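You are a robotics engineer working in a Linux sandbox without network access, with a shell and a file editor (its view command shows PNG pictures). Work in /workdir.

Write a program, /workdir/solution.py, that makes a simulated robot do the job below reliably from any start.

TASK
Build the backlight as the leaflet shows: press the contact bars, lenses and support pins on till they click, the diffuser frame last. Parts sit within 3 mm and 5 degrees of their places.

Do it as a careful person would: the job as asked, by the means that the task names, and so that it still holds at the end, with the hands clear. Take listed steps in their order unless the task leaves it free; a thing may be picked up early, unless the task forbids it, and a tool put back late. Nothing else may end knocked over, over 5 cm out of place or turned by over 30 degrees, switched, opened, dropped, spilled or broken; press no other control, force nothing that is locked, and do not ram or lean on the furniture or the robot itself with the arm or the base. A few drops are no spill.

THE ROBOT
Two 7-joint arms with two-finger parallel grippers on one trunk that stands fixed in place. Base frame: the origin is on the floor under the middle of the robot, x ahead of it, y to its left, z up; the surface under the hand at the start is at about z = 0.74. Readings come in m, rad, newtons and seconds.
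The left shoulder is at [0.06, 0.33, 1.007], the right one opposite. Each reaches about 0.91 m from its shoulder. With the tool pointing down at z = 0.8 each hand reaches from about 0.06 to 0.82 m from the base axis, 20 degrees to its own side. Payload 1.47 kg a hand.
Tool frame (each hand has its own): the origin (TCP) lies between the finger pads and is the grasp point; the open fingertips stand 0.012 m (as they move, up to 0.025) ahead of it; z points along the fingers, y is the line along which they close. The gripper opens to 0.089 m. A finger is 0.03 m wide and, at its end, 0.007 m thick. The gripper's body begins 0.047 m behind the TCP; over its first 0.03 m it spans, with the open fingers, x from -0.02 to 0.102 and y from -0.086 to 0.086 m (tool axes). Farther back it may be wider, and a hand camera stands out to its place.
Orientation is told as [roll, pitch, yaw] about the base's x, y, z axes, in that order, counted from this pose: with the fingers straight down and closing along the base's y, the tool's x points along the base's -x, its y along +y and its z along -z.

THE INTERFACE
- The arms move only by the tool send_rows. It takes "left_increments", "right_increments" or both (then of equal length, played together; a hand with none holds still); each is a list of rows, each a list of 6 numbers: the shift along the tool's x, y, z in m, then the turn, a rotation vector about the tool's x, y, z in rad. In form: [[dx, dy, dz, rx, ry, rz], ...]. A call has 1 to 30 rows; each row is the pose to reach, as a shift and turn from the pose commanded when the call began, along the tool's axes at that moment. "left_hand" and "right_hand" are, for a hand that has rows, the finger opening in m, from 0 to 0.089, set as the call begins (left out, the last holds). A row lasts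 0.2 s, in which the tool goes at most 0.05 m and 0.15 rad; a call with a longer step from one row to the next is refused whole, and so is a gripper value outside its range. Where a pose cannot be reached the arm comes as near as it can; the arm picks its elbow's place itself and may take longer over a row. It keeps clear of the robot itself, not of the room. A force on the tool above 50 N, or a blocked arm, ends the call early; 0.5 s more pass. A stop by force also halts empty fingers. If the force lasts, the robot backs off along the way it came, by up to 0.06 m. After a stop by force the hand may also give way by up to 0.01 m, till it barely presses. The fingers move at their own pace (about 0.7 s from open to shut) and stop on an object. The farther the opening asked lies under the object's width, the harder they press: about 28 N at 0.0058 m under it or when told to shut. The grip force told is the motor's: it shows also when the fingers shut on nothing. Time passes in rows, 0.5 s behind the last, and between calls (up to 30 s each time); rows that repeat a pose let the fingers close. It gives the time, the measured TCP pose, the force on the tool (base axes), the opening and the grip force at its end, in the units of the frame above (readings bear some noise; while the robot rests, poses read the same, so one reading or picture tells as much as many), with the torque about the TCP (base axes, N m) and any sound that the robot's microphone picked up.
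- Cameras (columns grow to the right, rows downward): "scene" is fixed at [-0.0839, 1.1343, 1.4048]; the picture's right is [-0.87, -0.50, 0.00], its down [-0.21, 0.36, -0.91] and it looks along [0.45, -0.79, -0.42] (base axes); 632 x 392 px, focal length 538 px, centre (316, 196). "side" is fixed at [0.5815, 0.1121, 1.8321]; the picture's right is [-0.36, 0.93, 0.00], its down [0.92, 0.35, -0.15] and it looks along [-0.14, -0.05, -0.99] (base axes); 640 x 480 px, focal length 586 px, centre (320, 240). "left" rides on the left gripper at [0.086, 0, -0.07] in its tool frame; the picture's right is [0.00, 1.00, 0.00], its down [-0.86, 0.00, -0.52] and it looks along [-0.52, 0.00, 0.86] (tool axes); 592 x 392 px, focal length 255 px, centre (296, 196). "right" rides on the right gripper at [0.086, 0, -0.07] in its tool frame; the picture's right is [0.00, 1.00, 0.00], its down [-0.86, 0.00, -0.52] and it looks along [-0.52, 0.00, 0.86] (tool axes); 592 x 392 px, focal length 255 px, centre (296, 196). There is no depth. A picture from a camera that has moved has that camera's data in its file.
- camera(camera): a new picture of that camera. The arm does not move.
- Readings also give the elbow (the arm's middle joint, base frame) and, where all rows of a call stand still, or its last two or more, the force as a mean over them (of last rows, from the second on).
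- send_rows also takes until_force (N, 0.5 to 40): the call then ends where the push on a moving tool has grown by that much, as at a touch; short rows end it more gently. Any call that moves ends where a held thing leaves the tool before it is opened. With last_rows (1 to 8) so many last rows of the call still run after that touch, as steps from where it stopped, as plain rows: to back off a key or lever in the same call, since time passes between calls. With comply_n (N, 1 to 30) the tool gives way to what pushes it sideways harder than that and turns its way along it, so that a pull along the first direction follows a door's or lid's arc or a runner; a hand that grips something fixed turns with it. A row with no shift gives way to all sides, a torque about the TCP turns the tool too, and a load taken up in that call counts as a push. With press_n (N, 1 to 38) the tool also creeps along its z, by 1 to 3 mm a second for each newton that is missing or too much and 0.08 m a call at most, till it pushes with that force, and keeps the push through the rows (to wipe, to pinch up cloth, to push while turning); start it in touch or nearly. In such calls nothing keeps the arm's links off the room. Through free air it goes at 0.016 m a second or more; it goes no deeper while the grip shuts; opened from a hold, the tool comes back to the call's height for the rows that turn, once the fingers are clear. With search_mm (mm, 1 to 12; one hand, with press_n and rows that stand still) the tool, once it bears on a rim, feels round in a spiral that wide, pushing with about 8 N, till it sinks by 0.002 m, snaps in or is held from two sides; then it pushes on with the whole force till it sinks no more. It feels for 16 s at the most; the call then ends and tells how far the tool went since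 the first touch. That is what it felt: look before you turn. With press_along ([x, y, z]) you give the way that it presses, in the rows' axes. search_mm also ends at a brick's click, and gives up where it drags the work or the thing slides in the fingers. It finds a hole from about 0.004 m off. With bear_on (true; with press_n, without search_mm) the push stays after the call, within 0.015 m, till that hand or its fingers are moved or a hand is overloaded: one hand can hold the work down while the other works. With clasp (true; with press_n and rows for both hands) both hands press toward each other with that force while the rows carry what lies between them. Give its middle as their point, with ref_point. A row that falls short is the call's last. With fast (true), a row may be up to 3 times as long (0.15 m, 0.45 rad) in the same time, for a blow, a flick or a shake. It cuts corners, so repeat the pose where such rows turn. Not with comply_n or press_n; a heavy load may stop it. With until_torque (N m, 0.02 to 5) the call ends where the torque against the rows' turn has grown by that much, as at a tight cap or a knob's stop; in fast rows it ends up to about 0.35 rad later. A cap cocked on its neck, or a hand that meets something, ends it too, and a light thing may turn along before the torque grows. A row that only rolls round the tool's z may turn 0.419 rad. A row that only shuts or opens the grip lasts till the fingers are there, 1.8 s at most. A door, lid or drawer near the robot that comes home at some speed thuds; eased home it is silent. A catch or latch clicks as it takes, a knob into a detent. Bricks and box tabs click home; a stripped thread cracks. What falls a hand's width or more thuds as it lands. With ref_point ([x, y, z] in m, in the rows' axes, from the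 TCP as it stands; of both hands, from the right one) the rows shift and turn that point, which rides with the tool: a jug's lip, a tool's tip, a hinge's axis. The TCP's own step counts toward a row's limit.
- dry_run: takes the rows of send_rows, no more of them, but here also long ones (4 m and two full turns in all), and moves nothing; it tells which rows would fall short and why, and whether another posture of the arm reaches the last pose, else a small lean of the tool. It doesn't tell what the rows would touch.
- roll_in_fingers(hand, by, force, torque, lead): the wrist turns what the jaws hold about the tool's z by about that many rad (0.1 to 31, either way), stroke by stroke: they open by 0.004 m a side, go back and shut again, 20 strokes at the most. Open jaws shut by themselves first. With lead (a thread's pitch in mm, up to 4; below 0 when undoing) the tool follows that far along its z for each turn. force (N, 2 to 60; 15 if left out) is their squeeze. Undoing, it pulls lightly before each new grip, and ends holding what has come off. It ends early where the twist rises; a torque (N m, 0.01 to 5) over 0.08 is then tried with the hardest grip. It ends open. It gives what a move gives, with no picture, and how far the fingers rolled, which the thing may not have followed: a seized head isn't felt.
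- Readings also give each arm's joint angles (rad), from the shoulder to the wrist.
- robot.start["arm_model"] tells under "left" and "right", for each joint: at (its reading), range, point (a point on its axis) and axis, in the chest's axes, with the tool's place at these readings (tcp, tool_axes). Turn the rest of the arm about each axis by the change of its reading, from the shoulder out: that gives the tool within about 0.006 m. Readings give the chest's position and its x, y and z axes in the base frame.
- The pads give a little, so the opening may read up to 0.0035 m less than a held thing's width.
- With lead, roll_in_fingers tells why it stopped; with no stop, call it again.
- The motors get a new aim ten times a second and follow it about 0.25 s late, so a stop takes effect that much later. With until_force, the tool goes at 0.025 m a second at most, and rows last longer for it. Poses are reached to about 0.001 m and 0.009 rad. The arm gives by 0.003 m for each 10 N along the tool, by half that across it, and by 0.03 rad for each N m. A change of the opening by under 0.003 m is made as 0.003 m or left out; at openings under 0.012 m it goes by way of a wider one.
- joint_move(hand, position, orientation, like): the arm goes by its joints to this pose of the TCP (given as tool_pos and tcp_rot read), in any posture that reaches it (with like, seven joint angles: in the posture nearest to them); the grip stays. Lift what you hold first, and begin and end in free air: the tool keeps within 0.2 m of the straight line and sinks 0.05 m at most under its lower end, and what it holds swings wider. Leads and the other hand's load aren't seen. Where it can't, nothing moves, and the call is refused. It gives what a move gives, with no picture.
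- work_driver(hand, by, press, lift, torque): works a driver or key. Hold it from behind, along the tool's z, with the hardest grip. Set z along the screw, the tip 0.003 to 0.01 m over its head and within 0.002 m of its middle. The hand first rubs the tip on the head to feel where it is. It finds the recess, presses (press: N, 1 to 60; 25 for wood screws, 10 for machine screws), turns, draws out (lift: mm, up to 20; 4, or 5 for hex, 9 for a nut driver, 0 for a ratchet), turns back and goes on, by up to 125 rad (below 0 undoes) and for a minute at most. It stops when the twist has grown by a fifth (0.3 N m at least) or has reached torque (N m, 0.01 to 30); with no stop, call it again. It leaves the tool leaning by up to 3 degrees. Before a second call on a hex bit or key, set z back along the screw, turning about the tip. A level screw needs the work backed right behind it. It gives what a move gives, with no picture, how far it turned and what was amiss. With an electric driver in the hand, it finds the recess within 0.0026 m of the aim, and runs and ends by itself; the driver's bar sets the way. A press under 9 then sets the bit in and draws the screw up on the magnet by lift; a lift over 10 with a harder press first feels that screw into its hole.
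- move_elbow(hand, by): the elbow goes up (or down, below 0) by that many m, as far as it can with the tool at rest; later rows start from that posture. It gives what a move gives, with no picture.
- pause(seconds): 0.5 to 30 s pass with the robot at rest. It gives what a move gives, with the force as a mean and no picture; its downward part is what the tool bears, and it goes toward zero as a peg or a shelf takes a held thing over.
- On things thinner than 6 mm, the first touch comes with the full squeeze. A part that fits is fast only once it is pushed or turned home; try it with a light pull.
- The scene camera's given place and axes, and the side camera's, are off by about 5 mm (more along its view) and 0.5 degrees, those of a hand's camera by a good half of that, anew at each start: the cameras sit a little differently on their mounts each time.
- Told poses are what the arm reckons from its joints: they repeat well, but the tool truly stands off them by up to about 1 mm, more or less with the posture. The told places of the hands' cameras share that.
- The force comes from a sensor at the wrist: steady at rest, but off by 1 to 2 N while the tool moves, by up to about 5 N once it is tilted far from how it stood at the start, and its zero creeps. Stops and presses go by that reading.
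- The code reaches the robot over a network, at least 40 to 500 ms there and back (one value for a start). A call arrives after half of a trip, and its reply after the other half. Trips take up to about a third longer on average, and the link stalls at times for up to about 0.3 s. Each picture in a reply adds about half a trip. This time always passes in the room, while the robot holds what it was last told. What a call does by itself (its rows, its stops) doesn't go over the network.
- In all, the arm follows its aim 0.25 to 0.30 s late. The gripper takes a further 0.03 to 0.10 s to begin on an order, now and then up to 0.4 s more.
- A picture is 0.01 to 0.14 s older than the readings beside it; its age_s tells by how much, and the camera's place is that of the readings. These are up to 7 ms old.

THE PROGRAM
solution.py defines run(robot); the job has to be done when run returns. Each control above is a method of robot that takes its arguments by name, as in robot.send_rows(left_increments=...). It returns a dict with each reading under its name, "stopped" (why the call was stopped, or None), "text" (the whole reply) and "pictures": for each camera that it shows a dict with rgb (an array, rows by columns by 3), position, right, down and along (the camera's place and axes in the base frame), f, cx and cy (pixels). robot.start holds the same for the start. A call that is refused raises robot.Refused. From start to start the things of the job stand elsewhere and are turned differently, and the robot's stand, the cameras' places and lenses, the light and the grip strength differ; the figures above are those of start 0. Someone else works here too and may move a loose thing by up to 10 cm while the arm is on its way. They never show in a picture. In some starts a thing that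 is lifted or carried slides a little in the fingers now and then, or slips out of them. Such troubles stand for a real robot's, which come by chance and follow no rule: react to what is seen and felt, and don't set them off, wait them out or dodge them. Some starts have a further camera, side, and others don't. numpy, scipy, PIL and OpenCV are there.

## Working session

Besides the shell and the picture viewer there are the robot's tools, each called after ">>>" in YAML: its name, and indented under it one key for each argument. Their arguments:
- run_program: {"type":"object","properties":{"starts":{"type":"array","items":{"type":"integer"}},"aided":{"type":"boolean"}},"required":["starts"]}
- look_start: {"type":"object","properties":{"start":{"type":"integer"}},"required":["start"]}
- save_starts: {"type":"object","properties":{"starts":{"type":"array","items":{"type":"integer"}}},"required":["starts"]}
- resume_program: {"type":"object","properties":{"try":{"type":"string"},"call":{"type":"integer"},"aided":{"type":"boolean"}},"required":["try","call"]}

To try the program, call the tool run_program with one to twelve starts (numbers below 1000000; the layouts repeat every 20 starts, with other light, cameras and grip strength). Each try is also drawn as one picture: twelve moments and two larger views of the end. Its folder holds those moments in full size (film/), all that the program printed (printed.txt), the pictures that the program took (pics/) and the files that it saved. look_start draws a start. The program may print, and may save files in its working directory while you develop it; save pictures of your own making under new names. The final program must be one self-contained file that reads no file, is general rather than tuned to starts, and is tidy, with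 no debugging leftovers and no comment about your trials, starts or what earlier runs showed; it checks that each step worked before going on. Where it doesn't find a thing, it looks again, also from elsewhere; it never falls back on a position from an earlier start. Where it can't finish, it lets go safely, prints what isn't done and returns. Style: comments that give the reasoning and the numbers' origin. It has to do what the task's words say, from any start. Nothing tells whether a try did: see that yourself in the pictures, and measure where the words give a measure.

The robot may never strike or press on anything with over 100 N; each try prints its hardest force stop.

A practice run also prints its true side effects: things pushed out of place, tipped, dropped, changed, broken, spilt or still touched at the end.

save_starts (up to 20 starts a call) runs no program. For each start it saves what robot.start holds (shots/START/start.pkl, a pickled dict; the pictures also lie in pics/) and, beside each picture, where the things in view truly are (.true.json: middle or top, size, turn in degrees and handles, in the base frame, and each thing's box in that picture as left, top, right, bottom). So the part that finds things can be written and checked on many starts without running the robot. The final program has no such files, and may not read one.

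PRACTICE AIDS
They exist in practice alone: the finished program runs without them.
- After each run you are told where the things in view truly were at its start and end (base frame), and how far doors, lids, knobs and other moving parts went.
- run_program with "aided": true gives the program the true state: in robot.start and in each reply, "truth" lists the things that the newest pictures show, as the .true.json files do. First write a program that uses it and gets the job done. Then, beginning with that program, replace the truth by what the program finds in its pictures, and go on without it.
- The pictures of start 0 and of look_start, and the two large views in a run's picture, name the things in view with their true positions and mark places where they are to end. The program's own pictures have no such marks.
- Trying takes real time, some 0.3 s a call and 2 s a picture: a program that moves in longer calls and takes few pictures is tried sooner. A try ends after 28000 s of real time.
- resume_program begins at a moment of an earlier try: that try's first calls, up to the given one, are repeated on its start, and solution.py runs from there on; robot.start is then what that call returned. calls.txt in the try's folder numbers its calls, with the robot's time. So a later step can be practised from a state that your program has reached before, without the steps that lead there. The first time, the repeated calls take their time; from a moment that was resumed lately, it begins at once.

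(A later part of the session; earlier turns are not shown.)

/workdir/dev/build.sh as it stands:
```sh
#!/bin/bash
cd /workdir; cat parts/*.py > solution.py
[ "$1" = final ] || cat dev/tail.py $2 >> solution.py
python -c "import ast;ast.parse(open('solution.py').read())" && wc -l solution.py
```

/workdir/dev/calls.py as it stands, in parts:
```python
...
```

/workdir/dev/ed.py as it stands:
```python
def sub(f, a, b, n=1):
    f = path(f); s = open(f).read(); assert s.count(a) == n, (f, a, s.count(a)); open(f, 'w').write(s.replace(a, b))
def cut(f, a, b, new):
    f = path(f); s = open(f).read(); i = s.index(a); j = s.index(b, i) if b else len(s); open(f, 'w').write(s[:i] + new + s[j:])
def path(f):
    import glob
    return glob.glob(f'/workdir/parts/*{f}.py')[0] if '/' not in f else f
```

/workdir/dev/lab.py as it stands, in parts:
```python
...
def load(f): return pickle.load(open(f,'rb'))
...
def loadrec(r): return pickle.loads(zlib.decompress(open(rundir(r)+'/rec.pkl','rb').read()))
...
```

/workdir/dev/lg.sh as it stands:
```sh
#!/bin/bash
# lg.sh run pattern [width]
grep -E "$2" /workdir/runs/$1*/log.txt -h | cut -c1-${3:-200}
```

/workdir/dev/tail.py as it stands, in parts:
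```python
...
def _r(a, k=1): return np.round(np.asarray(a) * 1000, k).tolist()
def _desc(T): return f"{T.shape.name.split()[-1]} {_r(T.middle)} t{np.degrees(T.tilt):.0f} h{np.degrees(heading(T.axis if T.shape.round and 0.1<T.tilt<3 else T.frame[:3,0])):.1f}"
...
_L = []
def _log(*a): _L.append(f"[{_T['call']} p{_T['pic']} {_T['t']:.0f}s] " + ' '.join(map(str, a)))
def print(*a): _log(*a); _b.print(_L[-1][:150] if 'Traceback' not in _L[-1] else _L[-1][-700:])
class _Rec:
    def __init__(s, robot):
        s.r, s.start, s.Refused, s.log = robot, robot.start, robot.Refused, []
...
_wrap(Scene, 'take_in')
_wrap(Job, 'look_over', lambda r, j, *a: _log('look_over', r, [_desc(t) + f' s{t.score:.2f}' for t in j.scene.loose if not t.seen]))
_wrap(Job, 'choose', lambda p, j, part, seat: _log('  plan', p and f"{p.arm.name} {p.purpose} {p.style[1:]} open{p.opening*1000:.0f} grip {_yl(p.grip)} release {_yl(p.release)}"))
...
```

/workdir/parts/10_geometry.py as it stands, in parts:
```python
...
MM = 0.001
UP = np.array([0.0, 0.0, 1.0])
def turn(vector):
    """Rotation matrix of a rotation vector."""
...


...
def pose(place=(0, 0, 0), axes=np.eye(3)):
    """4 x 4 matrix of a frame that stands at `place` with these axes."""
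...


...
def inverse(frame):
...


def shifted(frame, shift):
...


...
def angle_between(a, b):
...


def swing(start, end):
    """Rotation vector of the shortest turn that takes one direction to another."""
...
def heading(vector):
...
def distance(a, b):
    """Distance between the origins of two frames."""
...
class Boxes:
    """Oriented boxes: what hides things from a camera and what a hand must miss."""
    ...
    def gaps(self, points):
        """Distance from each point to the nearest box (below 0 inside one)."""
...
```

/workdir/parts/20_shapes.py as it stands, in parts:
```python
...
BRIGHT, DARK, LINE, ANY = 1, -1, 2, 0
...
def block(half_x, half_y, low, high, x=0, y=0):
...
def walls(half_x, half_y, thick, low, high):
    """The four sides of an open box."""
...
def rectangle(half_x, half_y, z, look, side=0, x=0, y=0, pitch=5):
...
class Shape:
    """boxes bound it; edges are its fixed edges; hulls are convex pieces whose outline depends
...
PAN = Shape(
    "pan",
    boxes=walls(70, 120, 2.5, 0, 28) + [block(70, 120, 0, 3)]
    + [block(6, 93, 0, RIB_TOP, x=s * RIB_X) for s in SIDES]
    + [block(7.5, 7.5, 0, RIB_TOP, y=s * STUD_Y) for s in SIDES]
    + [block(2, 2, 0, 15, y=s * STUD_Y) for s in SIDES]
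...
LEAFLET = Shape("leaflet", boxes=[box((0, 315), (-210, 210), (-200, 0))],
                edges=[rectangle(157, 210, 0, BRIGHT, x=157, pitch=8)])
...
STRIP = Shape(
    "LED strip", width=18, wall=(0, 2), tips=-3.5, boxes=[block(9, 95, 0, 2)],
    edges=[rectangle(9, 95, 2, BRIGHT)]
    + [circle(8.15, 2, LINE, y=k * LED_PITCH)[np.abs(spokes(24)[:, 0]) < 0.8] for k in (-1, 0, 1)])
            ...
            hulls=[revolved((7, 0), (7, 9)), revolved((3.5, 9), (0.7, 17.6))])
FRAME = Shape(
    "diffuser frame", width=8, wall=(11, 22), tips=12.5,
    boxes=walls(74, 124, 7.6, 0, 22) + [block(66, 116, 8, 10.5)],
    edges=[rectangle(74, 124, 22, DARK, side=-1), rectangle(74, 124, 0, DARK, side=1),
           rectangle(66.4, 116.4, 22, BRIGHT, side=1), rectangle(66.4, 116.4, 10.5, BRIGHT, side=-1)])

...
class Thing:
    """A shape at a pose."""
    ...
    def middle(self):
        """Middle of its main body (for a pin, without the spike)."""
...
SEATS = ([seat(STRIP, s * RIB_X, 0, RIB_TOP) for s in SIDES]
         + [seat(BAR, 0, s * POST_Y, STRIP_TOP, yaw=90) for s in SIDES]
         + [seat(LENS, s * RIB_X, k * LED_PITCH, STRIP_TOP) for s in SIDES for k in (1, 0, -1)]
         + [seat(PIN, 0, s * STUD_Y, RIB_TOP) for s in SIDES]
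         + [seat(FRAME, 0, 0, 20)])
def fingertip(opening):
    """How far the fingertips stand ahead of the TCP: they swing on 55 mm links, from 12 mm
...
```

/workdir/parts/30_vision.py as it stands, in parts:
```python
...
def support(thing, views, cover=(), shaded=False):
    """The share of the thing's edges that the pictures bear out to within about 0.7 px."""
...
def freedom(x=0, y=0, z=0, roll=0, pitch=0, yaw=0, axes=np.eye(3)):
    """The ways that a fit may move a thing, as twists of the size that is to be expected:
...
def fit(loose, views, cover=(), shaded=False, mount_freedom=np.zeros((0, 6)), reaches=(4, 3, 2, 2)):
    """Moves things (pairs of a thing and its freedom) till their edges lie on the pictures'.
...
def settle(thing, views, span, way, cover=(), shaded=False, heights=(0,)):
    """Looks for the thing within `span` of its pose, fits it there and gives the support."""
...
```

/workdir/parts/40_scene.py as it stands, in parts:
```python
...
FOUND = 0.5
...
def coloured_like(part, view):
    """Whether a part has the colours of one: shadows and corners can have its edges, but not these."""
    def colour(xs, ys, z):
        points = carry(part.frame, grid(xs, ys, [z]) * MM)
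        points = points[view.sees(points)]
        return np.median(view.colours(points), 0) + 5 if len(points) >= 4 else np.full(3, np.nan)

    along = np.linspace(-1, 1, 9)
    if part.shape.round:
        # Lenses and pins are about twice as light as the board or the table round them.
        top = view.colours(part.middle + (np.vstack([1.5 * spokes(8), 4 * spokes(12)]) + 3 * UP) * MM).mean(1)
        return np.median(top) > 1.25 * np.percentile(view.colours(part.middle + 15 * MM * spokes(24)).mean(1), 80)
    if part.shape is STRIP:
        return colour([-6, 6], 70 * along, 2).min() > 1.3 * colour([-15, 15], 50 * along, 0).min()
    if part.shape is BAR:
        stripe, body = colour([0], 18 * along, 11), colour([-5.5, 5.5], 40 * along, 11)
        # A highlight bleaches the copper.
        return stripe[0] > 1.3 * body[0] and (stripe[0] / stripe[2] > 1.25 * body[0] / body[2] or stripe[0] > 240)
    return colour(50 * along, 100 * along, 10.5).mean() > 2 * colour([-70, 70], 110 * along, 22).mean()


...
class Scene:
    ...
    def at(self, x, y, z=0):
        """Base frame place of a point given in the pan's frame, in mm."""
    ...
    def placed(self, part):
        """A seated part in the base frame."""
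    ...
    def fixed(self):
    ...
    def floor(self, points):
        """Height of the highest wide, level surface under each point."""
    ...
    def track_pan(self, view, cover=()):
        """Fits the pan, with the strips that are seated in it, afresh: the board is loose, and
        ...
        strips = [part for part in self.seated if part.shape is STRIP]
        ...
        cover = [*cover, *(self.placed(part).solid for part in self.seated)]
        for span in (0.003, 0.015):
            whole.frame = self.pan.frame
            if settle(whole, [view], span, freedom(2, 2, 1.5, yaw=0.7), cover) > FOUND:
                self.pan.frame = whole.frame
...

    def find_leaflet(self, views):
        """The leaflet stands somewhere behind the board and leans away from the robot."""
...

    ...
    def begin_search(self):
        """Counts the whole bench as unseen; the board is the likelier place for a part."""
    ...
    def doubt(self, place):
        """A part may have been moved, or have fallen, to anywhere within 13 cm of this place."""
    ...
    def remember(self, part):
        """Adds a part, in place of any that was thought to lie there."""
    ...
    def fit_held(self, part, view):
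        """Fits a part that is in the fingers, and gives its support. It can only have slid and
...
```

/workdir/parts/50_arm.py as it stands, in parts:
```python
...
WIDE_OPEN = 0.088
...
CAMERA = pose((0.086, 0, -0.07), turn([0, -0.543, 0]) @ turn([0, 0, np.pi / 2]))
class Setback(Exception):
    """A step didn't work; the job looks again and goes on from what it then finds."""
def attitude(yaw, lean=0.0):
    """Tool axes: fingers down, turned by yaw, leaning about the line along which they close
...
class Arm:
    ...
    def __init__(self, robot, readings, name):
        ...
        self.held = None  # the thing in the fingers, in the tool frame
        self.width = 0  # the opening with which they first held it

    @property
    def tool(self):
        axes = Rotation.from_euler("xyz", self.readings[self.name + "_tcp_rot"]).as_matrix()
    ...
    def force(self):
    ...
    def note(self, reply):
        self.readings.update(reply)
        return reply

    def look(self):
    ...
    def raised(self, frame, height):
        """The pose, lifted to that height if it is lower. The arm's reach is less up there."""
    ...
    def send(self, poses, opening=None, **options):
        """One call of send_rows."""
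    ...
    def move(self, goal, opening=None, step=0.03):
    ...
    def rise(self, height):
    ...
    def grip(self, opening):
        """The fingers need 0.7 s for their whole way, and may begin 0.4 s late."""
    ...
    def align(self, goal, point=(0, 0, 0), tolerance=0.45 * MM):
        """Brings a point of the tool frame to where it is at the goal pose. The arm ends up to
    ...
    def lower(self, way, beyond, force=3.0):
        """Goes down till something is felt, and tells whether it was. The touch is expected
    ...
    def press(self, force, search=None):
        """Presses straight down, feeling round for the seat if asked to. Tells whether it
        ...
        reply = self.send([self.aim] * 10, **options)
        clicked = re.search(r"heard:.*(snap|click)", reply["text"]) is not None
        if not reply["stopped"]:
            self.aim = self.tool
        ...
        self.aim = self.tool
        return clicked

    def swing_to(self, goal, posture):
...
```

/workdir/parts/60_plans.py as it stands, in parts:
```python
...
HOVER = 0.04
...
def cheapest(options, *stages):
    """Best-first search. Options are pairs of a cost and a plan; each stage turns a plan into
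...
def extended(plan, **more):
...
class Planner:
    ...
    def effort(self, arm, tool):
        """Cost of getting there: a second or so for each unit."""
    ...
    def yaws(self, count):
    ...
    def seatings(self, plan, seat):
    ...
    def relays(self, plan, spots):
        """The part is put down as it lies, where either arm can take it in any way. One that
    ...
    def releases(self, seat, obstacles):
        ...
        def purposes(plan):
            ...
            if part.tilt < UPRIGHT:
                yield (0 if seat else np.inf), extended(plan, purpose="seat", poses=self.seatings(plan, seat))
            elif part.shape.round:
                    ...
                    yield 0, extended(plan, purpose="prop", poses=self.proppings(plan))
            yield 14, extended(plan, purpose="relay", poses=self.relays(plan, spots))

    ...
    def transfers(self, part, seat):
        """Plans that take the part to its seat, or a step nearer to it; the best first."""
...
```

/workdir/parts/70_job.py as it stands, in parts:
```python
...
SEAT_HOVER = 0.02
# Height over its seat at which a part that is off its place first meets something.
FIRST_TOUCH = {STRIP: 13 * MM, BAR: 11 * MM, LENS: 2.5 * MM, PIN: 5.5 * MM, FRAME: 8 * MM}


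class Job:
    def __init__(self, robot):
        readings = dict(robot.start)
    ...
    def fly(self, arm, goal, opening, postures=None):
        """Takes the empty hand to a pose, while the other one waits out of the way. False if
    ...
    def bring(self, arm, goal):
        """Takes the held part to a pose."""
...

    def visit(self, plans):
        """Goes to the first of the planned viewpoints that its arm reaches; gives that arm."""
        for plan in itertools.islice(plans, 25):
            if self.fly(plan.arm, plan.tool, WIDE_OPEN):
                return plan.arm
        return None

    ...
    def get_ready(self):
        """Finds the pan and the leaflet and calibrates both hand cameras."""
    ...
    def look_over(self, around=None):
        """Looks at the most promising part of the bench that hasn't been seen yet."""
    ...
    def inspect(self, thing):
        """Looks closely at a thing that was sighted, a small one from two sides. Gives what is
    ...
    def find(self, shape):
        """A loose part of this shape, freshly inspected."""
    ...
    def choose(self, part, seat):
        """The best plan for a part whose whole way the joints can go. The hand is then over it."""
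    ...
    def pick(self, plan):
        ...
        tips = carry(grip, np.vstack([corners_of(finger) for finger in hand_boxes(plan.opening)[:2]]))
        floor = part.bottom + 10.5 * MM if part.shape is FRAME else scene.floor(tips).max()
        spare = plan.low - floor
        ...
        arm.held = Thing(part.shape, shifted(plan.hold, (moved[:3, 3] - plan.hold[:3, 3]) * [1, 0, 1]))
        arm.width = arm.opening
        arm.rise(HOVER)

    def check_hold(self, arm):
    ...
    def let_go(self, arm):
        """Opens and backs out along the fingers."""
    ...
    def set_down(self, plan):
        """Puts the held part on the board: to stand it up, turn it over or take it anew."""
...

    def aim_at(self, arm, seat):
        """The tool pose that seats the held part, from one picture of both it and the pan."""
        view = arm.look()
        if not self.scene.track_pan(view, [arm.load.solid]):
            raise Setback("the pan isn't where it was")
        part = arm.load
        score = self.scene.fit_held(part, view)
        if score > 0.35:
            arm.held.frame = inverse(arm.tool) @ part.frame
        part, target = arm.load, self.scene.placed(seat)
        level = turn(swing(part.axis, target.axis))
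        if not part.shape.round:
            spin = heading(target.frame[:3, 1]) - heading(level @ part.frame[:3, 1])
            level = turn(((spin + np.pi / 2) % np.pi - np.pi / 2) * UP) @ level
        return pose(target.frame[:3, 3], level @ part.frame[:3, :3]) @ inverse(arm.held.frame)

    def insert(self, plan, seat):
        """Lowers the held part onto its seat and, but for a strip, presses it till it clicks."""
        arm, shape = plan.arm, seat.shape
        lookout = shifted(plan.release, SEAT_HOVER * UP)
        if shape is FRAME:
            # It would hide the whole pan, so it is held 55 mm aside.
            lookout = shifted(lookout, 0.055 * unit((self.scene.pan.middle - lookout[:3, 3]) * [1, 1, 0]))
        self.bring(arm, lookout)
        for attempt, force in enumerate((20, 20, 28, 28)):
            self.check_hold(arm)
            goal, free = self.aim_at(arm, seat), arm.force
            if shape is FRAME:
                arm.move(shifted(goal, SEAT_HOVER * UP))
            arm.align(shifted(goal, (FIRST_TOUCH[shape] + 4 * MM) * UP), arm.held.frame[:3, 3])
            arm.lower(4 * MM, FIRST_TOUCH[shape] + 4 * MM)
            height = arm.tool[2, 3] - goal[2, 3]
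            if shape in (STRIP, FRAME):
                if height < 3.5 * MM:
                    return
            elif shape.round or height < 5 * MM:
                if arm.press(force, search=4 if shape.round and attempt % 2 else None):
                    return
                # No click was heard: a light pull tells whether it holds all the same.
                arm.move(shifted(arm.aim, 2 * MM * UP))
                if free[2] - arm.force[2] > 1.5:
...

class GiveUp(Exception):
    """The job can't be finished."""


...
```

View /workdir/runs/017_start61/film.png

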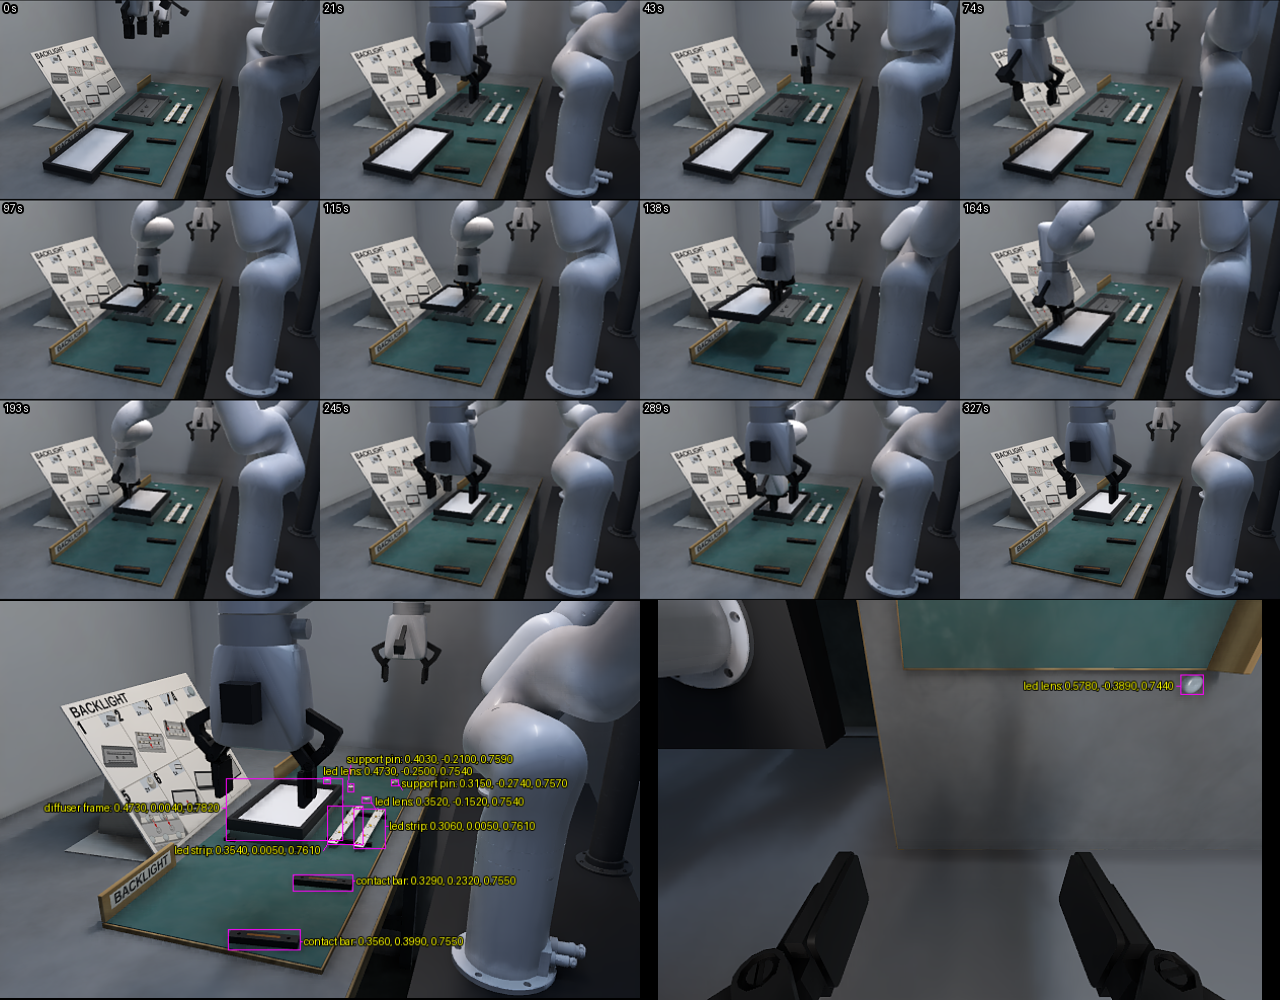

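```bash
cd /workdir; ls pics | head -30; dev/lg.sh 017_start61 '.' 200 | tail -5; python dev/calls.py 017_start61 169 175 | cut -c1-330; ls runs/002_start3/pics runs/003_start3/pics | head -40
```

```text
all_scene.png
all_side.png
m.png
m2.png
[166 p23 307s] 0 -120 10 False 0.022826803655824568
[168 p23 312s] 0 -120 20 False 0.022826803655824568
[170 p23 316s] 0 -120 30 False 0.022826803655824568
[171 p23 318s] The backlight is built.
[174 p23 327s] cpu {'t': 327, 'calibrate': 5, 'take_in': 9, 'get_ready': 13, 'look_over': 3, 'confirm': 0, 'choose': 0, 'refit': 0, 'lower': 0, 'pick': 0, 'fit_held': 0, 'check_seat': 0} 19
169 send_rows {'press_n': 30, 'press_along': [-0.002, -0.01, 1.0], 'comply_n': 2, 'right_increments': 10} -> [[0.469, -0.117, 0.816], [-0.001, -0.01, 1.577], [0.504, 0.204, -0.028, 2.269, 0.024, 0.661, 2.021], [-3.2, -1.8, 30.8], 0.0, None]
170 send_rows {'press_n': 1, 'press_along': [-0.002, -0.01, 1.0], 'comply_n': 2, 'right_increments': 6} -> [[0.465, -0.12, 0.818], [0.014, -0.002, 1.576], [0.506, 0.195, -0.03, 2.271, 0.021, 0.686, 2.026], [1.6, 0.9, 2.5], 0.0, None]
171 send_rows {'right_increments': 3} -> [[0.464, -0.12, 0.847], [0.016, 0.0, 1.578], [0.506, 0.134, -0.03, 2.25, 0.016, 0.771, 2.028], [-0.2, 0.1, 0.2], 0.0, None]
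172 send_rows {'right_increments': 2} -> [[0.464, -0.12, 0.86], [0.016, 0.0, 1.578], [0.506, 0.108, -0.03, 2.239, 0.014, 0.808, 2.03], [0.0, 0.3, -0.1], 0.0, None]
173 joint_move {'hand': 'right', 'position': [0.33, -0.44, 0.98], 'orientation': [0.0, 0.0, -1.571], 'like': [-0.387, -0.638, 0.0, 2.565, -0.0, 1.215, -1.958]} -> [[0.33, -0.44, 0.98], [0.0, 0.0, -1.571], [-0.382, -0.641, -0.003, 2.566, -0.002, 1.215, -1.957], [-0.4, -0.3, 0.3], 0.0, None]
174 send_rows {'right_increments': 3, 'right_hand': 0.088} -> [[0.33, -0.44, 0.98], [0.0, 0.0, -1.571], [-0.382, -0.639, -0.005, 2.566, -0.002, 1.215, -1.955], [-0.4, -0.1, 0.2], 0.088, None]
runs/002_start3/pics:
000_left.json
000_left.png
000_right.json
000_right.png
000_scene.json
000_scene.png
000_side.json
000_side.png
005_right.json
005_right.png
008_right.json
008_right.png
012_right.json
012_right.png
016_right.json
016_right.png
019_right.json
019_right.png
023_right.json
023_right.png
027_right.json
027_right.png
032_right.json
032_right.png
035_right.json
035_right.png
039_right.json
039_right.png
042_right.json
042_right.png
046_right.json
046_right.png
050_right.json
050_right.png
055_right.json
055_right.png
060_right.json
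060_right.png
065_right.json
```

```bash
cd /workdir; python - <<'EOF'
import cv2,glob,numpy as np
fs=sorted(glob.glob('runs/002_start3/pics/0[0-9][0-9]_right.png'))
ims=[cv2.putText(cv2.resize(cv2.imread(f),None,fx=.4,fy=.4),f[-13:-10],(3,12),0,.5,(0,255,255)) for f in fs[:20]]
while len(ims)%5: ims.append(ims[0]*0)
cv2.imwrite('pics/m.png',np.vstack([np.hstack(ims[i:i+5]) for i in range(0,len(ims),5)]))
EOF
```

```text
(no output)
```

View /workdir/pics/m.png

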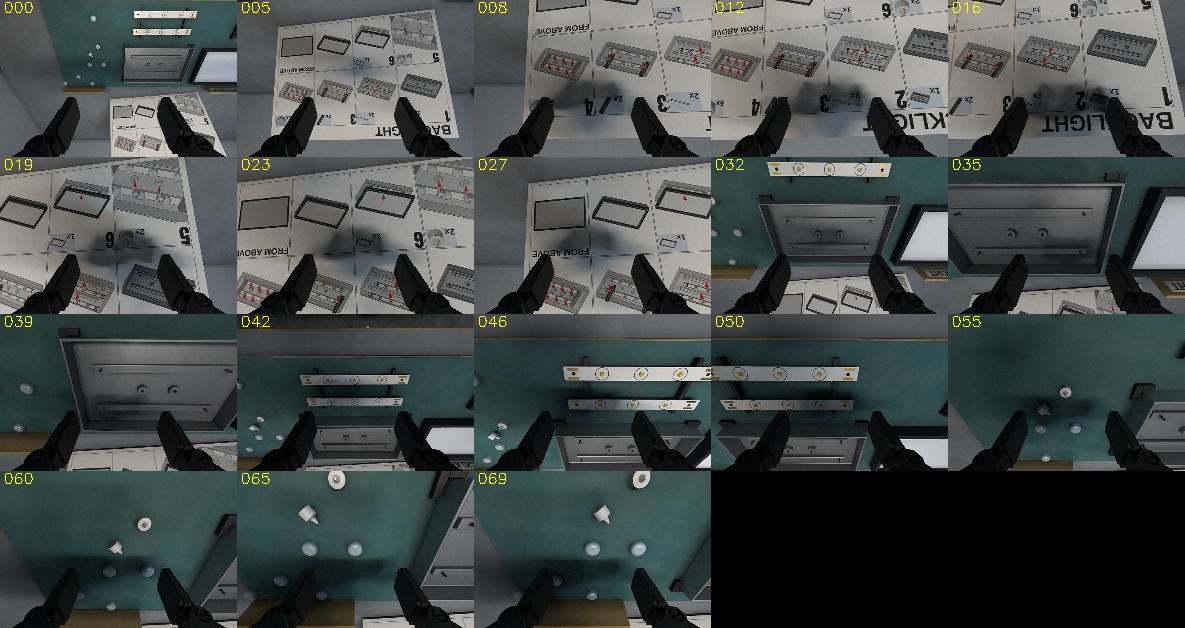

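```bash
cd /workdir; python - <<'EOF'
import cv2,numpy as np
a=cv2.rotate(cv2.imread('runs/002_start3/pics/023_right.png'),cv2.ROTATE_180)[130:392]
b=cv2.rotate(cv2.imread('runs/002_start3/pics/012_right.png'),cv2.ROTATE_180)[60:330]
cv2.imwrite('pics/m.png',cv2.resize(np.vstack([b,a]),None,fx=2,fy=2,interpolation=cv2.INTER_CUBIC))
EOF
```

```text
(no output)
```

View /workdir/pics/m.png

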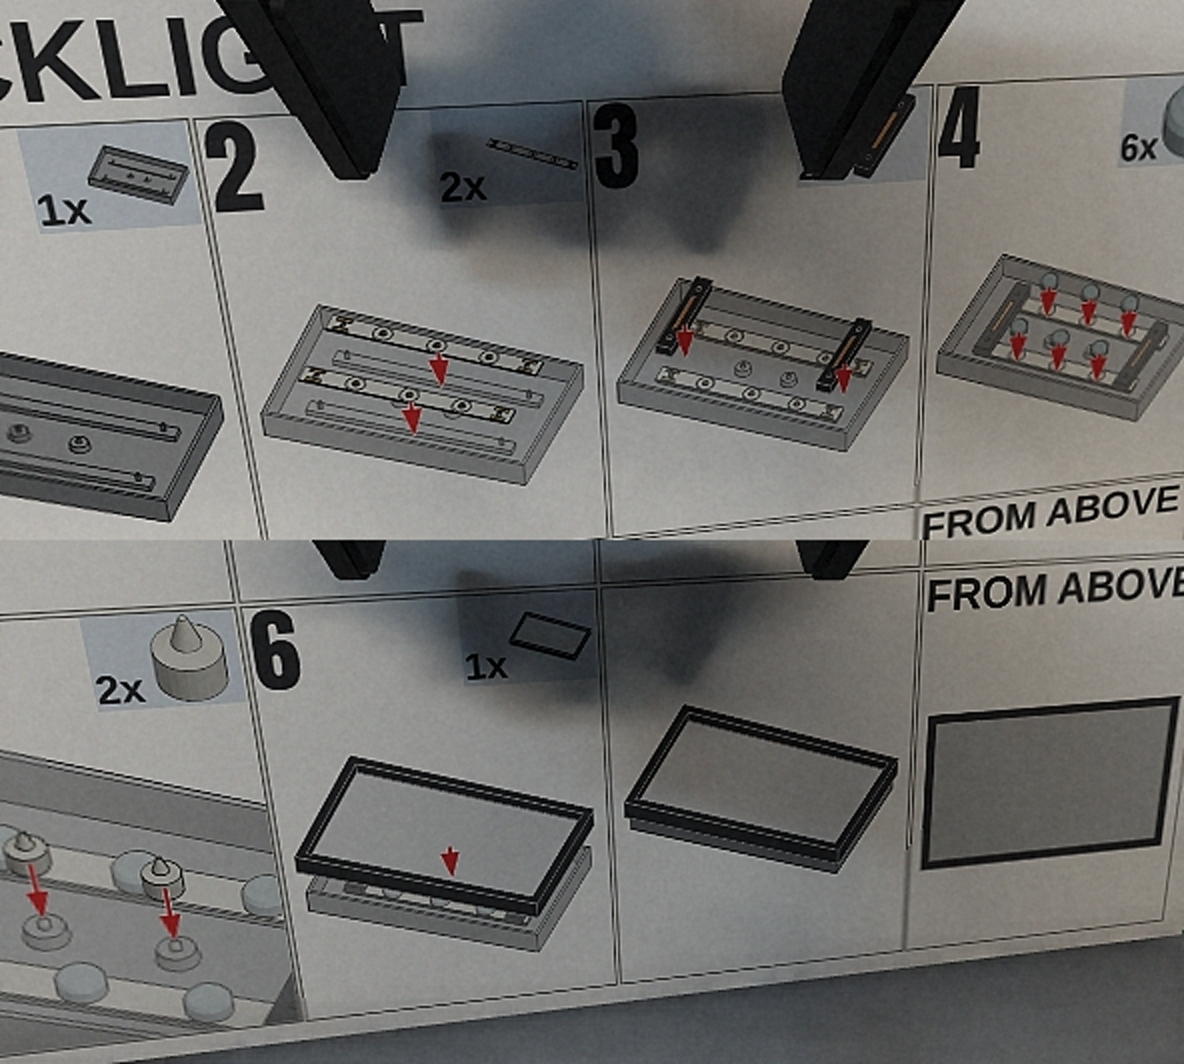

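```bash
cd /workdir; python - <<'EOF'
exec(open('/workdir/dev/lab.py').read())
n=0
for name,args,rep in loadrec('017_start61')[1:]:
    if isinstance(rep,str): continue
    n+=1
    if 128<=n<=170 and ('press_n' in args or 'until_force' in args):
        h='left' if 'left_increments' in args else 'right'
        print(n,args.get('press_n'),np.array(rep[h+'_tool_pos'])*1000,rep[h+'_force'])
EOF
cat > dev/resume.py <<'EOF'

# dev: rebuild the job's state for resume_program
def _resume(robot, r, seated):
    import zlib, json
    d = '/workdir/runs/' + r
    first = _pk.loads(zlib.decompress(open(d + '/rec.pkl', 'rb').read()))[0][2]
    start = dict(first, pictures={h: json.load(open(f'{d}/pics/000_{h}.json')) for h in ('left', 'right')})
    now = {k: v for k, v in robot.start.items() if k not in ('arm_model', 'pictures')}
    robot.start = start
    job = Job(robot)
    job.arms[0].readings.update(now)
    job.arms[0].note(robot.pause(seconds=0.5))
    for l in open(d + '/log.txt'):
        m = re.search(r'calib (\w+) (\[.*?\]) pan (\[.*?\])', l)
        F = lambda t: pose(np.array(eval(t)[:3]) * MM, turn(np.radians(eval(t)[3:])))
        if m:
            job.arms[m[1] == 'left'].mount = CAMERA @ F(m[2]); job.scene.pan = Thing(PAN, F(m[3]))
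        m = re.search(r'leaflet (\[.*?\])', l)
        if m: job.scene.leaflet = Thing(LEAFLET, job.scene.pan.frame @ F(m[1]))
    for a in job.arms:
        a.aim = a.rest if distance(a.tool, a.rest) < 0.005 else a.tool
    job.scene.seated = list(seated); job.scene.begin_search()
    return job
EOF
cat > dev/x4.py <<'EOF'

def _run(robot):
    job = _resume(robot, '017_start61', SEATS[-1:]); sc = job.scene; arm = job.arms[0]
    for x, y, z, forces in ((-60, -200, 0, (10, 30)), (0, 0, 31.5, (10, 25, 37))):
        goal = pose(sc.at(x, y, z) + (fingertip(0) + 0.012) * UP, attitude(-1.57))
        print('fly', job.fly(arm, shifted(goal, 0.03 * UP), 0)); arm.move(goal); arm.lower(0.010, 0.008)
        for f in forces:
            r = arm.send([arm.aim] * 15, press_n=f); print(f, arm.tool[2, 3], arm.force); arm.aim = arm.tool
            r = arm.send([arm.aim] * 8, press_n=1); print(1, arm.tool[2, 3], arm.force); arm.aim = arm.tool
        arm.rise(0.05)
    goal = pose(sc.at(-70, 0, 21 + 12.5) + fingertip(0.008) * UP, attitude(-np.pi / 2))
    job.fly(arm, shifted(goal, 0.04 * UP), 0.018); arm.align(shifted(goal, .02 * UP)); arm.lower(0.02, 0); arm.grip(0); print(arm.opening, arm.force)
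    for k in range(5):
        arm.send([shifted(arm.aim, 1.5 * MM * UP)] * 3); print(arm.tool[2, 3], arm.force)
EOF
dev/build.sh dev "dev/resume.py dev/x4.py"
```

```text
128 None [402.6   5.5 817.7] [-0.2, 0.3, 0.4]
129 10 [402.2   5.6 816.8] [-1.7, -1.2, 9.9]
130 1 [401.2   3.2 818. ] [-0.5, 0.1, 0.7]
131 20 [401.3   4.1 816.4] [-1.2, -1.4, 19.1]
132 1 [399.    1.6 817.9] [0.8, 0.5, 2.3]
133 30 [398.3   2.  816.1] [-3.0, -1.6, 30.3]
134 1 [394.6  -2.3 818. ] [-0.1, 0.1, 1.3]
140 None [543.3   5.5 817.9] [0.0, 0.3, 0.3]
141 10 [543.9   5.8 816.7] [-1.2, 0.0, 9.6]
142 1 [542.5   4.9 817.7] [-0.6, -0.5, 2.8]
143 20 [543.1   5.2 816.5] [-1.7, -0.9, 20.6]
144 1 [540.    3.5 817.8] [1.3, 0.4, 2.5]
145 30 [541.    4.  816.4] [-3.0, -2.7, 31.1]
146 1 [536.9   0.9 817.8] [0.7, 1.6, 2.7]
152 None [473.3 125.6 817.8] [-0.7, -0.3, 1.0]
153 10 [473.8 126.3 816.5] [-1.2, -1.6, 9.5]
154 1 [472.5 125.1 817.7] [-0.1, 1.6, 2.7]
155 20 [473.2 125.6 816.5] [-2.5, -1.7, 21.2]
156 1 [470.4 122.9 817.7] [0.6, 0.4, 1.3]
157 30 [471.2 124.1 816.4] [-1.9, -2.9, 30.1]
158 1 [467.6 120.  817.6] [1.5, 1.6, 3.1]
164 None [ 472.9 -114.6  817.8] [-0.2, 0.0, 0.7]
165 10 [ 472.8 -114.8  816.5] [-1.6, -1.2, 10.5]
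166 1 [ 470.9 -115.7  817.7] [0.0, -0.2, 0.9]
167 20 [ 472.  -115.4  816.3] [-1.5, -1.6, 20.2]
168 1 [ 468.4 -117.2  817.7] [-0.4, 1.5, 2.5]
169 30 [ 469.4 -117.2  816.2] [-3.2, -1.8, 30.8]
170 1 [ 464.6 -119.5  817.7] [1.6, 0.9, 2.5]
2056 solution.py
```

>>> resume_program:
  try: "017_start61"
  call: 174
  aided: true

```text
start 61: the program ran to its end; ended at 397 s after 33 calls; force stops 0; side effects: bl frame is still touched; picture: runs/018_start61/film.png
truly, at the start (base frame, m): led strip middle [0.306, 0.005, 0.761], turned -90.0 degrees; led strip middle [0.354, 0.005, 0.761], turned -90.0 degrees; led lens middle [0.473, -0.195, 0.754], turned -90.0 degrees; led lens middle [0.473, -0.25, 0.754], turned -90.0 degrees; led lens middle [0.352, -0.152, 0.754], turned 115.0 degrees; led lens middle [0.578, -0.389, 0.744], turned -131.0 degrees; led lens middle [0.528, -0.305, 0.754], turned -90.0 degrees; support pin middle [0.403, -0.21, 0.759], turned -90.0 degrees; contact bar middle [0.356, 0.399, 0.755], turned -81.0 degrees; support pin middle [0.314, -0.274, 0.757], turned 68.0 degrees; contact bar middle [0.329, 0.232, 0.755], turned 98.0 degrees; diffuser frame middle [0.504, 0.341, 0.761], turned -91.0 degrees; backlight pan middle [0.473, 0.005, 0.764], turned -90.0 degrees; backlight work board middle [0.428, 0.025, 0.766], turned -90.0 degrees; backlight leaflet middle [0.726, 0.032, 0.873], turned -87.0 degrees
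truly, at the end (base frame, m): led strip middle [0.306, 0.005, 0.761], turned -90.0 degrees; led strip middle [0.354, 0.005, 0.761], turned -90.0 degrees; led lens middle [0.473, -0.195, 0.754], turned -90.0 degrees; led lens middle [0.473, -0.25, 0.754], turned -90.0 degrees; led lens middle [0.352, -0.152, 0.754], turned 115.0 degrees; led lens middle [0.578, -0.389, 0.744], turned -131.0 degrees; led lens middle [0.528, -0.305, 0.754], turned -90.0 degrees; support pin middle [0.399, -0.211, 0.759], turned -92.0 degrees; contact bar middle [0.356, 0.399, 0.755], turned -81.0 degrees; support pin middle [0.315, -0.274, 0.757], turned -22.0 degrees; contact bar middle [0.329, 0.232, 0.755], turned 98.0 degrees; diffuser frame middle [0.473, 0.004, 0.784], turned -90.0 degrees; backlight work board middle [0.428, 0.025, 0.766], turned -90.0 degrees; backlight pan middle [0.473, 0.004, 0.767], turned -90.0 degrees; backlight leaflet middle [0.726, 0.032, 0.873], turned -87.0 degrees
[3 p0 332s] fly True
[6 p0 338s] 10 0.7814 [0.8 0.2 9.3]
[7 p0 340s] 1 0.7834 [0.2 0.3 0.8]
[8 p0 344s] 30 0.7743 [-7.5 -3.5 29.2]
[9 p0 347s] 1 0.7744 [-2.5 -0.8  3.6]
[13 p0 354s] fly True
[16 p0 363s] 10 0.8055 [-2.9 -1.2 10.2]
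[17 p0 365s] 1 0.8058 [-0.4  0.   0.5]
[18 p0 369s] 25 0.8044 [-9.3 -6.8 25.3]
[19 p0 372s] 1 0.8047 [-0.3 -0.2  2.1]
[20 p0 375s] 37 0.8044 [-14.7 -12.2  36.8]
[21 p0 378s] 1 0.8047 [-0.4 -0.4  1.6]
[28 p0 389s] 0.0079 [-0.5 -0.1 -0.3]
[29 p0 391s] 0.8091 [-0.2  0.6 -3.4]
[30 p0 392s] 0.8104 [ 0.6 -0.1 -4.7]
[31 p0 394s] 0.8116 [ 0.4  0.  -4.8]
[32 p0 395s] 0.8131 [ 1.4  0.  -5.5]
[33 p0 396s] 0.8143 [ 1.7 -0.5 -6.1]
```

```bash
cd /workdir; grep -h -i 'heard' runs/017_start6*/log.txt runs/018_start61/log.txt | cut -c1-250; dev/lg.sh 018_start61 'send_rows' 260 | head -20; python - <<'EOF'
exec(open('/workdir/dev/lab.py').read())
n=0
for name,args,rep in loadrec('017_start61')[1:]:
    if isinstance(rep,str): continue
    n+=1
    if 118<=n<=131: print(n,name,repr(rep['text'][:200]))
EOF
```

```text
[18 p0 369s]     send_rows {'press_n': 25} heard: snap [473.9, 5.5, 804.4] [-9.3, -6.8, 25.3]
[5 p0 334s]     send_rows  touch [413.4, -195.0, 783.5] [-0.1, -0.1, 0.8]
[15 p0 359s]     send_rows  touch [473.4, 4.9, 805.8] [0.0, 0.3, 0.5]
[18 p0 369s]     send_rows {'press_n': 25} heard: snap [473.9, 5.5, 804.4] [-9.3, -6.8, 25.3]
118 send_rows "t: 201.3\nleft joints allow a turn about the tool's z of: [5.76, -1.396]\nstopped in row 15 (left hand): the force on the tool changed by as much as was asked; the commanded pose now lies on the row's l"
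119 send_rows "t: 203.2\nleft joints allow a turn about the tool's z of: [5.76, -1.396]"
120 send_rows "t: 204.8\nleft joints allow a turn about the tool's z of: [5.76, -1.396]"
121 send_rows "t: 206.3\nleft joints allow a turn about the tool's z of: [5.76, -1.047]"
122 camera 'taken'
123 joint_move 't: 212.3'
124 send_rows "t: 214.3\nleft joints allow a turn about the tool's z of: [2.443, -6.283]"
125 joint_move 't: 218.4'
126 send_rows "t: 219.8\nright joints allow a turn about the tool's z of: [2.269, -4.538]"
127 send_rows "t: 221.1\nright joints allow a turn about the tool's z of: [2.443, -4.014]"
128 send_rows "t: 224.2\nright joints allow a turn about the tool's z of: [2.443, -4.538]\nstopped in row 12 (right hand): the force on the tool changed by as much as was asked; the commanded pose now lies on the row'"
129 send_rows "t: 227.1\nright joints allow a turn about the tool's z of: [2.443, -4.538]"
130 send_rows "t: 229.1\nright joints allow a turn about the tool's z of: [2.443, -4.538]"
131 send_rows "t: 231.9\nright joints allow a turn about the tool's z of: [2.443, -4.538]"
```

```bash
cd /workdir
python - <<'EOF'
exec(open('/workdir/dev/ed.py').read())
sub('arm','''        self.width = 0  # the opening with which they first held it
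''','''        self.width = 0  # the opening with which they first held it
        self.origin = None  # the tool's pose when they did
        self.clicked = False  # whether a click has been heard since it was last set to False
''')
sub('arm','''        self.readings.update(reply)
        return reply''','''        self.readings.update(reply)
        self.clicked |= re.search(r"heard:.*(snap|click)", reply["text"]) is not None
        return reply''')
sub('arm','''        clicked = re.search(r"heard:.*(snap|click)", reply["text"]) is not None
''','')
sub('arm','''        return clicked
''','''        return self.clicked
''')
sub('scene','''        for span in (0.003, 0.015):
            whole.frame = self.pan.frame
            if settle(whole''','''        # A search could slide it along edges that leave one direction open, so none is made first.
        for span in (0, 0.015):
            whole.frame = self.pan.frame
            if settle(whole''')
sub('scene','''    def find_leaflet(self, views):''','''    def shows_seated(self, seat, view):
        """Whether the picture shows the seat's part within 2.5 mm and 2 degrees of its place."""
        cover = [solid for solid in self.fixed() if seat.shape is not FRAME]
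        place, part = self.placed(seat), self.placed(seat)
        fit([(part, freedom(1.5, 1.5, 1, yaw=1))], [view], cover)
        turned = angle_between(part.frame[:3, 0], place.frame[:3, 0])
        return (support(part, [view], cover) > FOUND - 0.1 and distance(part.frame, place.frame) < 2.5 * MM
                and turned < np.radians(2))

    def find_leaflet(self, views):''')
sub('plans','''                yield (0 if seat else np.inf), extended(plan, purpose="seat", poses=self.seatings(plan, seat))''',
'''                yield 0, extended(plan, purpose="seat", poses=self.seatings(plan, seat))''')
sub('plans','''            yield 14, extended(plan, purpose="relay", poses=self.relays(plan, spots))''',
'''            if part.shape not in (STRIP, FRAME):
                yield 14, extended(plan, purpose="relay", poses=self.relays(plan, spots))''')
sub('job','''FRAME: 8 * MM}
''','''FRAME: 8 * MM}
# A long part finds its posts or rim from up to 2 mm off; if it doesn't, it is tried this far
# (mm, in the pan's frame) from where the picture puts it.
NUDGES = ((0, 0), (0, 0), (0, 2), (0, -2), (2, 0), (-2, 0))
''')
sub('job','''        arm.width = arm.opening
''','''        arm.width, arm.origin = arm.opening, arm.aim
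''')
cut('job','''    def aim_at(self''','''class GiveUp''','''    def aim_at(self, arm, seat):
        """The tool pose that seats the held part, from one picture of both it and the pan. The
        frame hides the pan, which is why that was measured before the frame was picked up."""
        view, part = arm.look(), arm.load
        if part.shape is not FRAME and not self.scene.track_pan(view, [part.solid]):
            raise Setback("the pan isn't where it was")
        if self.scene.fit_held(part, view) > 0.35:
            arm.held.frame = inverse(arm.tool) @ part.frame
        part, target = arm.load, self.scene.placed(seat)
        level = turn(swing(part.axis, target.axis))
        if not part.shape.round:
            spin = heading(target.frame[:3, 1]) - heading(level @ part.frame[:3, 1])
            level = turn(((spin + np.pi / 2) % np.pi - np.pi / 2) * UP) @ level
        return pose(target.frame[:3, 3], level @ part.frame[:3, :3]) @ inverse(arm.held.frame)

    def insert(self, plan, seat):
        """Lowers the held part onto its seat. A bar, lens or pin is pressed till it clicks."""
        arm, shape = plan.arm, seat.shape
        self.bring(arm, shifted(plan.release, SEAT_HOVER * UP))
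        for attempt, nudge in enumerate(NUDGES):
            self.check_hold(arm)
            goal, free, arm.clicked = self.aim_at(arm, seat), arm.force, False
            if not shape.round:
                goal = shifted(goal, self.scene.at(*nudge) - self.scene.at(0, 0))
            arm.align(shifted(goal, (FIRST_TOUCH[shape] + 4 * MM) * UP), arm.held.frame[:3, 3])
            arm.lower(4 * MM, FIRST_TOUCH[shape] + 4 * MM)
            height = arm.tool[2, 3] - goal[2, 3]
            if shape in (STRIP, FRAME):
                if height < 3.5 * MM:
                    return
            elif shape.round or height < 5 * MM:
                if arm.press(20 if attempt < 2 else 28, search=4 if shape.round and attempt % 2 else None):
                    return
                # No click was heard: a light pull tells whether it holds all the same.
                arm.move(shifted(arm.aim, 2 * MM * UP))
                if free[2] - arm.force[2] > 1.5:
                    arm.move(shifted(arm.aim, -2 * MM * UP))
                    return
            arm.move(shifted(goal, SEAT_HOVER * UP), step=0.01)
        raise Setback(f"the {shape.name} doesn't go home")

    def take_bearings(self, frame, seat):
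        """Measures the pan from where the hand will hold the frame, so that the errors of arm
        and camera are the same for both."""
        for plan in itertools.islice(self.planner.transfers(frame, seat), 4):
            if self.fly(plan.arm, plan.arm.raised(plan.release, plan.release[2, 3] + 0.06), WIDE_OPEN):
                if self.scene.track_pan(plan.arm.look()):
                    return

    def press_frame(self, seat):
        """The frame clicks only under a push that all its catches share, so the shut fingers
        press on the middle of the diffuser. Tells whether it clicked."""
        scene, spot = self.scene, self.scene.placed(seat).frame[:3, 3] + (DIFFUSER_TOP * MM + fingertip(0)) * UP
        plans = [SimpleNamespace(arm=arm, tool=pose(spot + 0.025 * UP, attitude(yaw)))
                 for arm, yaw in itertools.product(self.arms, self.planner.yaws(12))]
        arm = self.visit(cheapest((self.planner.effort(plan.arm, plan.tool), plan) for plan in plans), opening=0)
        if arm is None:
            return False
        arm.clicked = False
        arm.lower(0.017, 0.012)
        clicked = arm.press(25) or arm.press(34)
        arm.rise(HOVER)
        return clicked

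    def fill(self, seat):
        """One round of work on a seat. Tells whether the seat is filled now."""
        scene = self.scene
        part = self.find(seat.shape)
        if part is None:
            raise GiveUp(f"no {seat.shape.name} is to be found")
        if part.shape is FRAME:
            self.take_bearings(part, seat)
        plan = self.choose(part, seat)
        if plan is None:
            part.trouble += 1
            # What seems to be in the way may have been sighted wrongly.
            for other in list(scene.loose):
                near = Boxes([other.solid]).gaps(np.array([part.middle, scene.placed(seat).middle])).min() < 0.07
                if near and not other.seen:
                    self.inspect(other)
            raise Setback(f"no grip fits the {part.shape.name} where it lies")
        self.pick(plan)
        if plan.purpose != "seat":
            self.set_down(plan)
            return False
        self.insert(plan, seat)
        self.let_go(plan.arm)
        self.check_seat(plan.arm, seat)
        return True

    def check_seat(self, arm, seat):
        arm.rise(0.03)
        view = arm.look()
        if seat.shape is not FRAME:
            self.scene.track_pan(view, [self.scene.placed(seat).solid])
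        print("shows", self.scene.shows_seated(seat, view))
        self.scene.seated.append(seat)
        if seat.shape is FRAME and not self.press_frame(seat):
            raise GiveUp("the frame doesn't click")

    def put_back(self, arm):
        """Sets the held part down where it came from, or failing that, right where it is."""
        try:
            arm.rise(0.02)
            self.bring(arm, shifted(arm.origin, SEAT_HOVER * UP))
        except Setback as setback:
            print(f"Setback: {setback}.")
        arm.lower(0.012, arm.load.bottom - self.scene.floor(arm.load.middle[None])[0], force=2)
        self.scene.remember(self.let_go(arm))

    def recover(self):
        """After a setback: a part that is still held is put back, and one that is lost is
        looked for under the hand."""
        for arm in self.arms:
            if arm.held and arm.opening < arm.width - 3 * MM:
                place, arm.held = arm.load.middle, None
                self.scene.doubt(place)
                self.scene.pan_in_doubt = True
                arm.rise(0.03)
                self.look_over(place)
            elif arm.held:
                self.put_back(arm)

    def build(self):
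        self.get_ready()
        for seat in SEATS:
            for _ in range(10):
                try:
                    if self.fill(seat):
                        break
                except Setback as setback:
                    print(f"Setback: {setback}.")
                    self.recover()
            else:
                raise GiveUp(f"the {seat.shape.name} can't be fitted")


''')
sub('job','''    def visit(self, plans):''','''    def visit(self, plans, opening=WIDE_OPEN):''')
sub('job','''            if self.fly(plan.arm, plan.tool, WIDE_OPEN):
                return plan.arm''','''            if self.fly(plan.arm, plan.tool, opening):
                return plan.arm''')
sub('shapes','''FRAME = Shape(
    "diffuser frame", width=8, wall=(11, 22), tips=12.5,
    boxes=walls(74, 124, 7.6, 0, 22) + [block(66, 116, 8, 10.5)],''','''DIFFUSER_TOP = 10.5
FRAME = Shape(
    "diffuser frame", width=8, wall=(11, 22), tips=12.5,
    boxes=walls(74, 124, 7.6, 0, 22) + [block(66, 116, 8, DIFFUSER_TOP)],''')
sub('shapes','rectangle(66.4, 116.4, 10.5, BRIGHT','rectangle(66.4, 116.4, DIFFUSER_TOP, BRIGHT')
sub('job','part.bottom + 10.5 * MM if','part.bottom + DIFFUSER_TOP * MM if')
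sub('scene','100 * along, 10.5)','100 * along, DIFFUSER_TOP)')
sub('/workdir/dev/tail.py',"def print(*a): _log(*a); _b.print(_L[-1][:150] if 'Traceback' not in _L[-1] else _L[-1][-700:])","def print(*a):\n    _log(*a)\n    if a[0] != 'shows': _b.print(_L[-1][:110] if 'Traceback' not in _L[-1] else _L[-1][-500:])")
sub('/workdir/dev/tail.py',"""_log('look_over', r, [_desc(t) + f' s{t.score:.2f}' for t in j.scene.loose if not t.seen])""","""_log('look_over', r, ' '.join(f"{t.shape.name.split()[-1]}{_r(t.middle[:2],0)}".replace('.0','').replace(' ','') for t in j.scene.loose))""")
EOF
grep -n "def middle" -A4 parts/20_shapes.py; dev/build.sh dev
```

```text
153:    def middle(self):
154-        """Middle of its main body (for a pin, without the spike)."""
155-        return carry(self.frame, self.shape.boxes[0].mean(0) * UP)
156-
157-    @property
2050 solution.py
```

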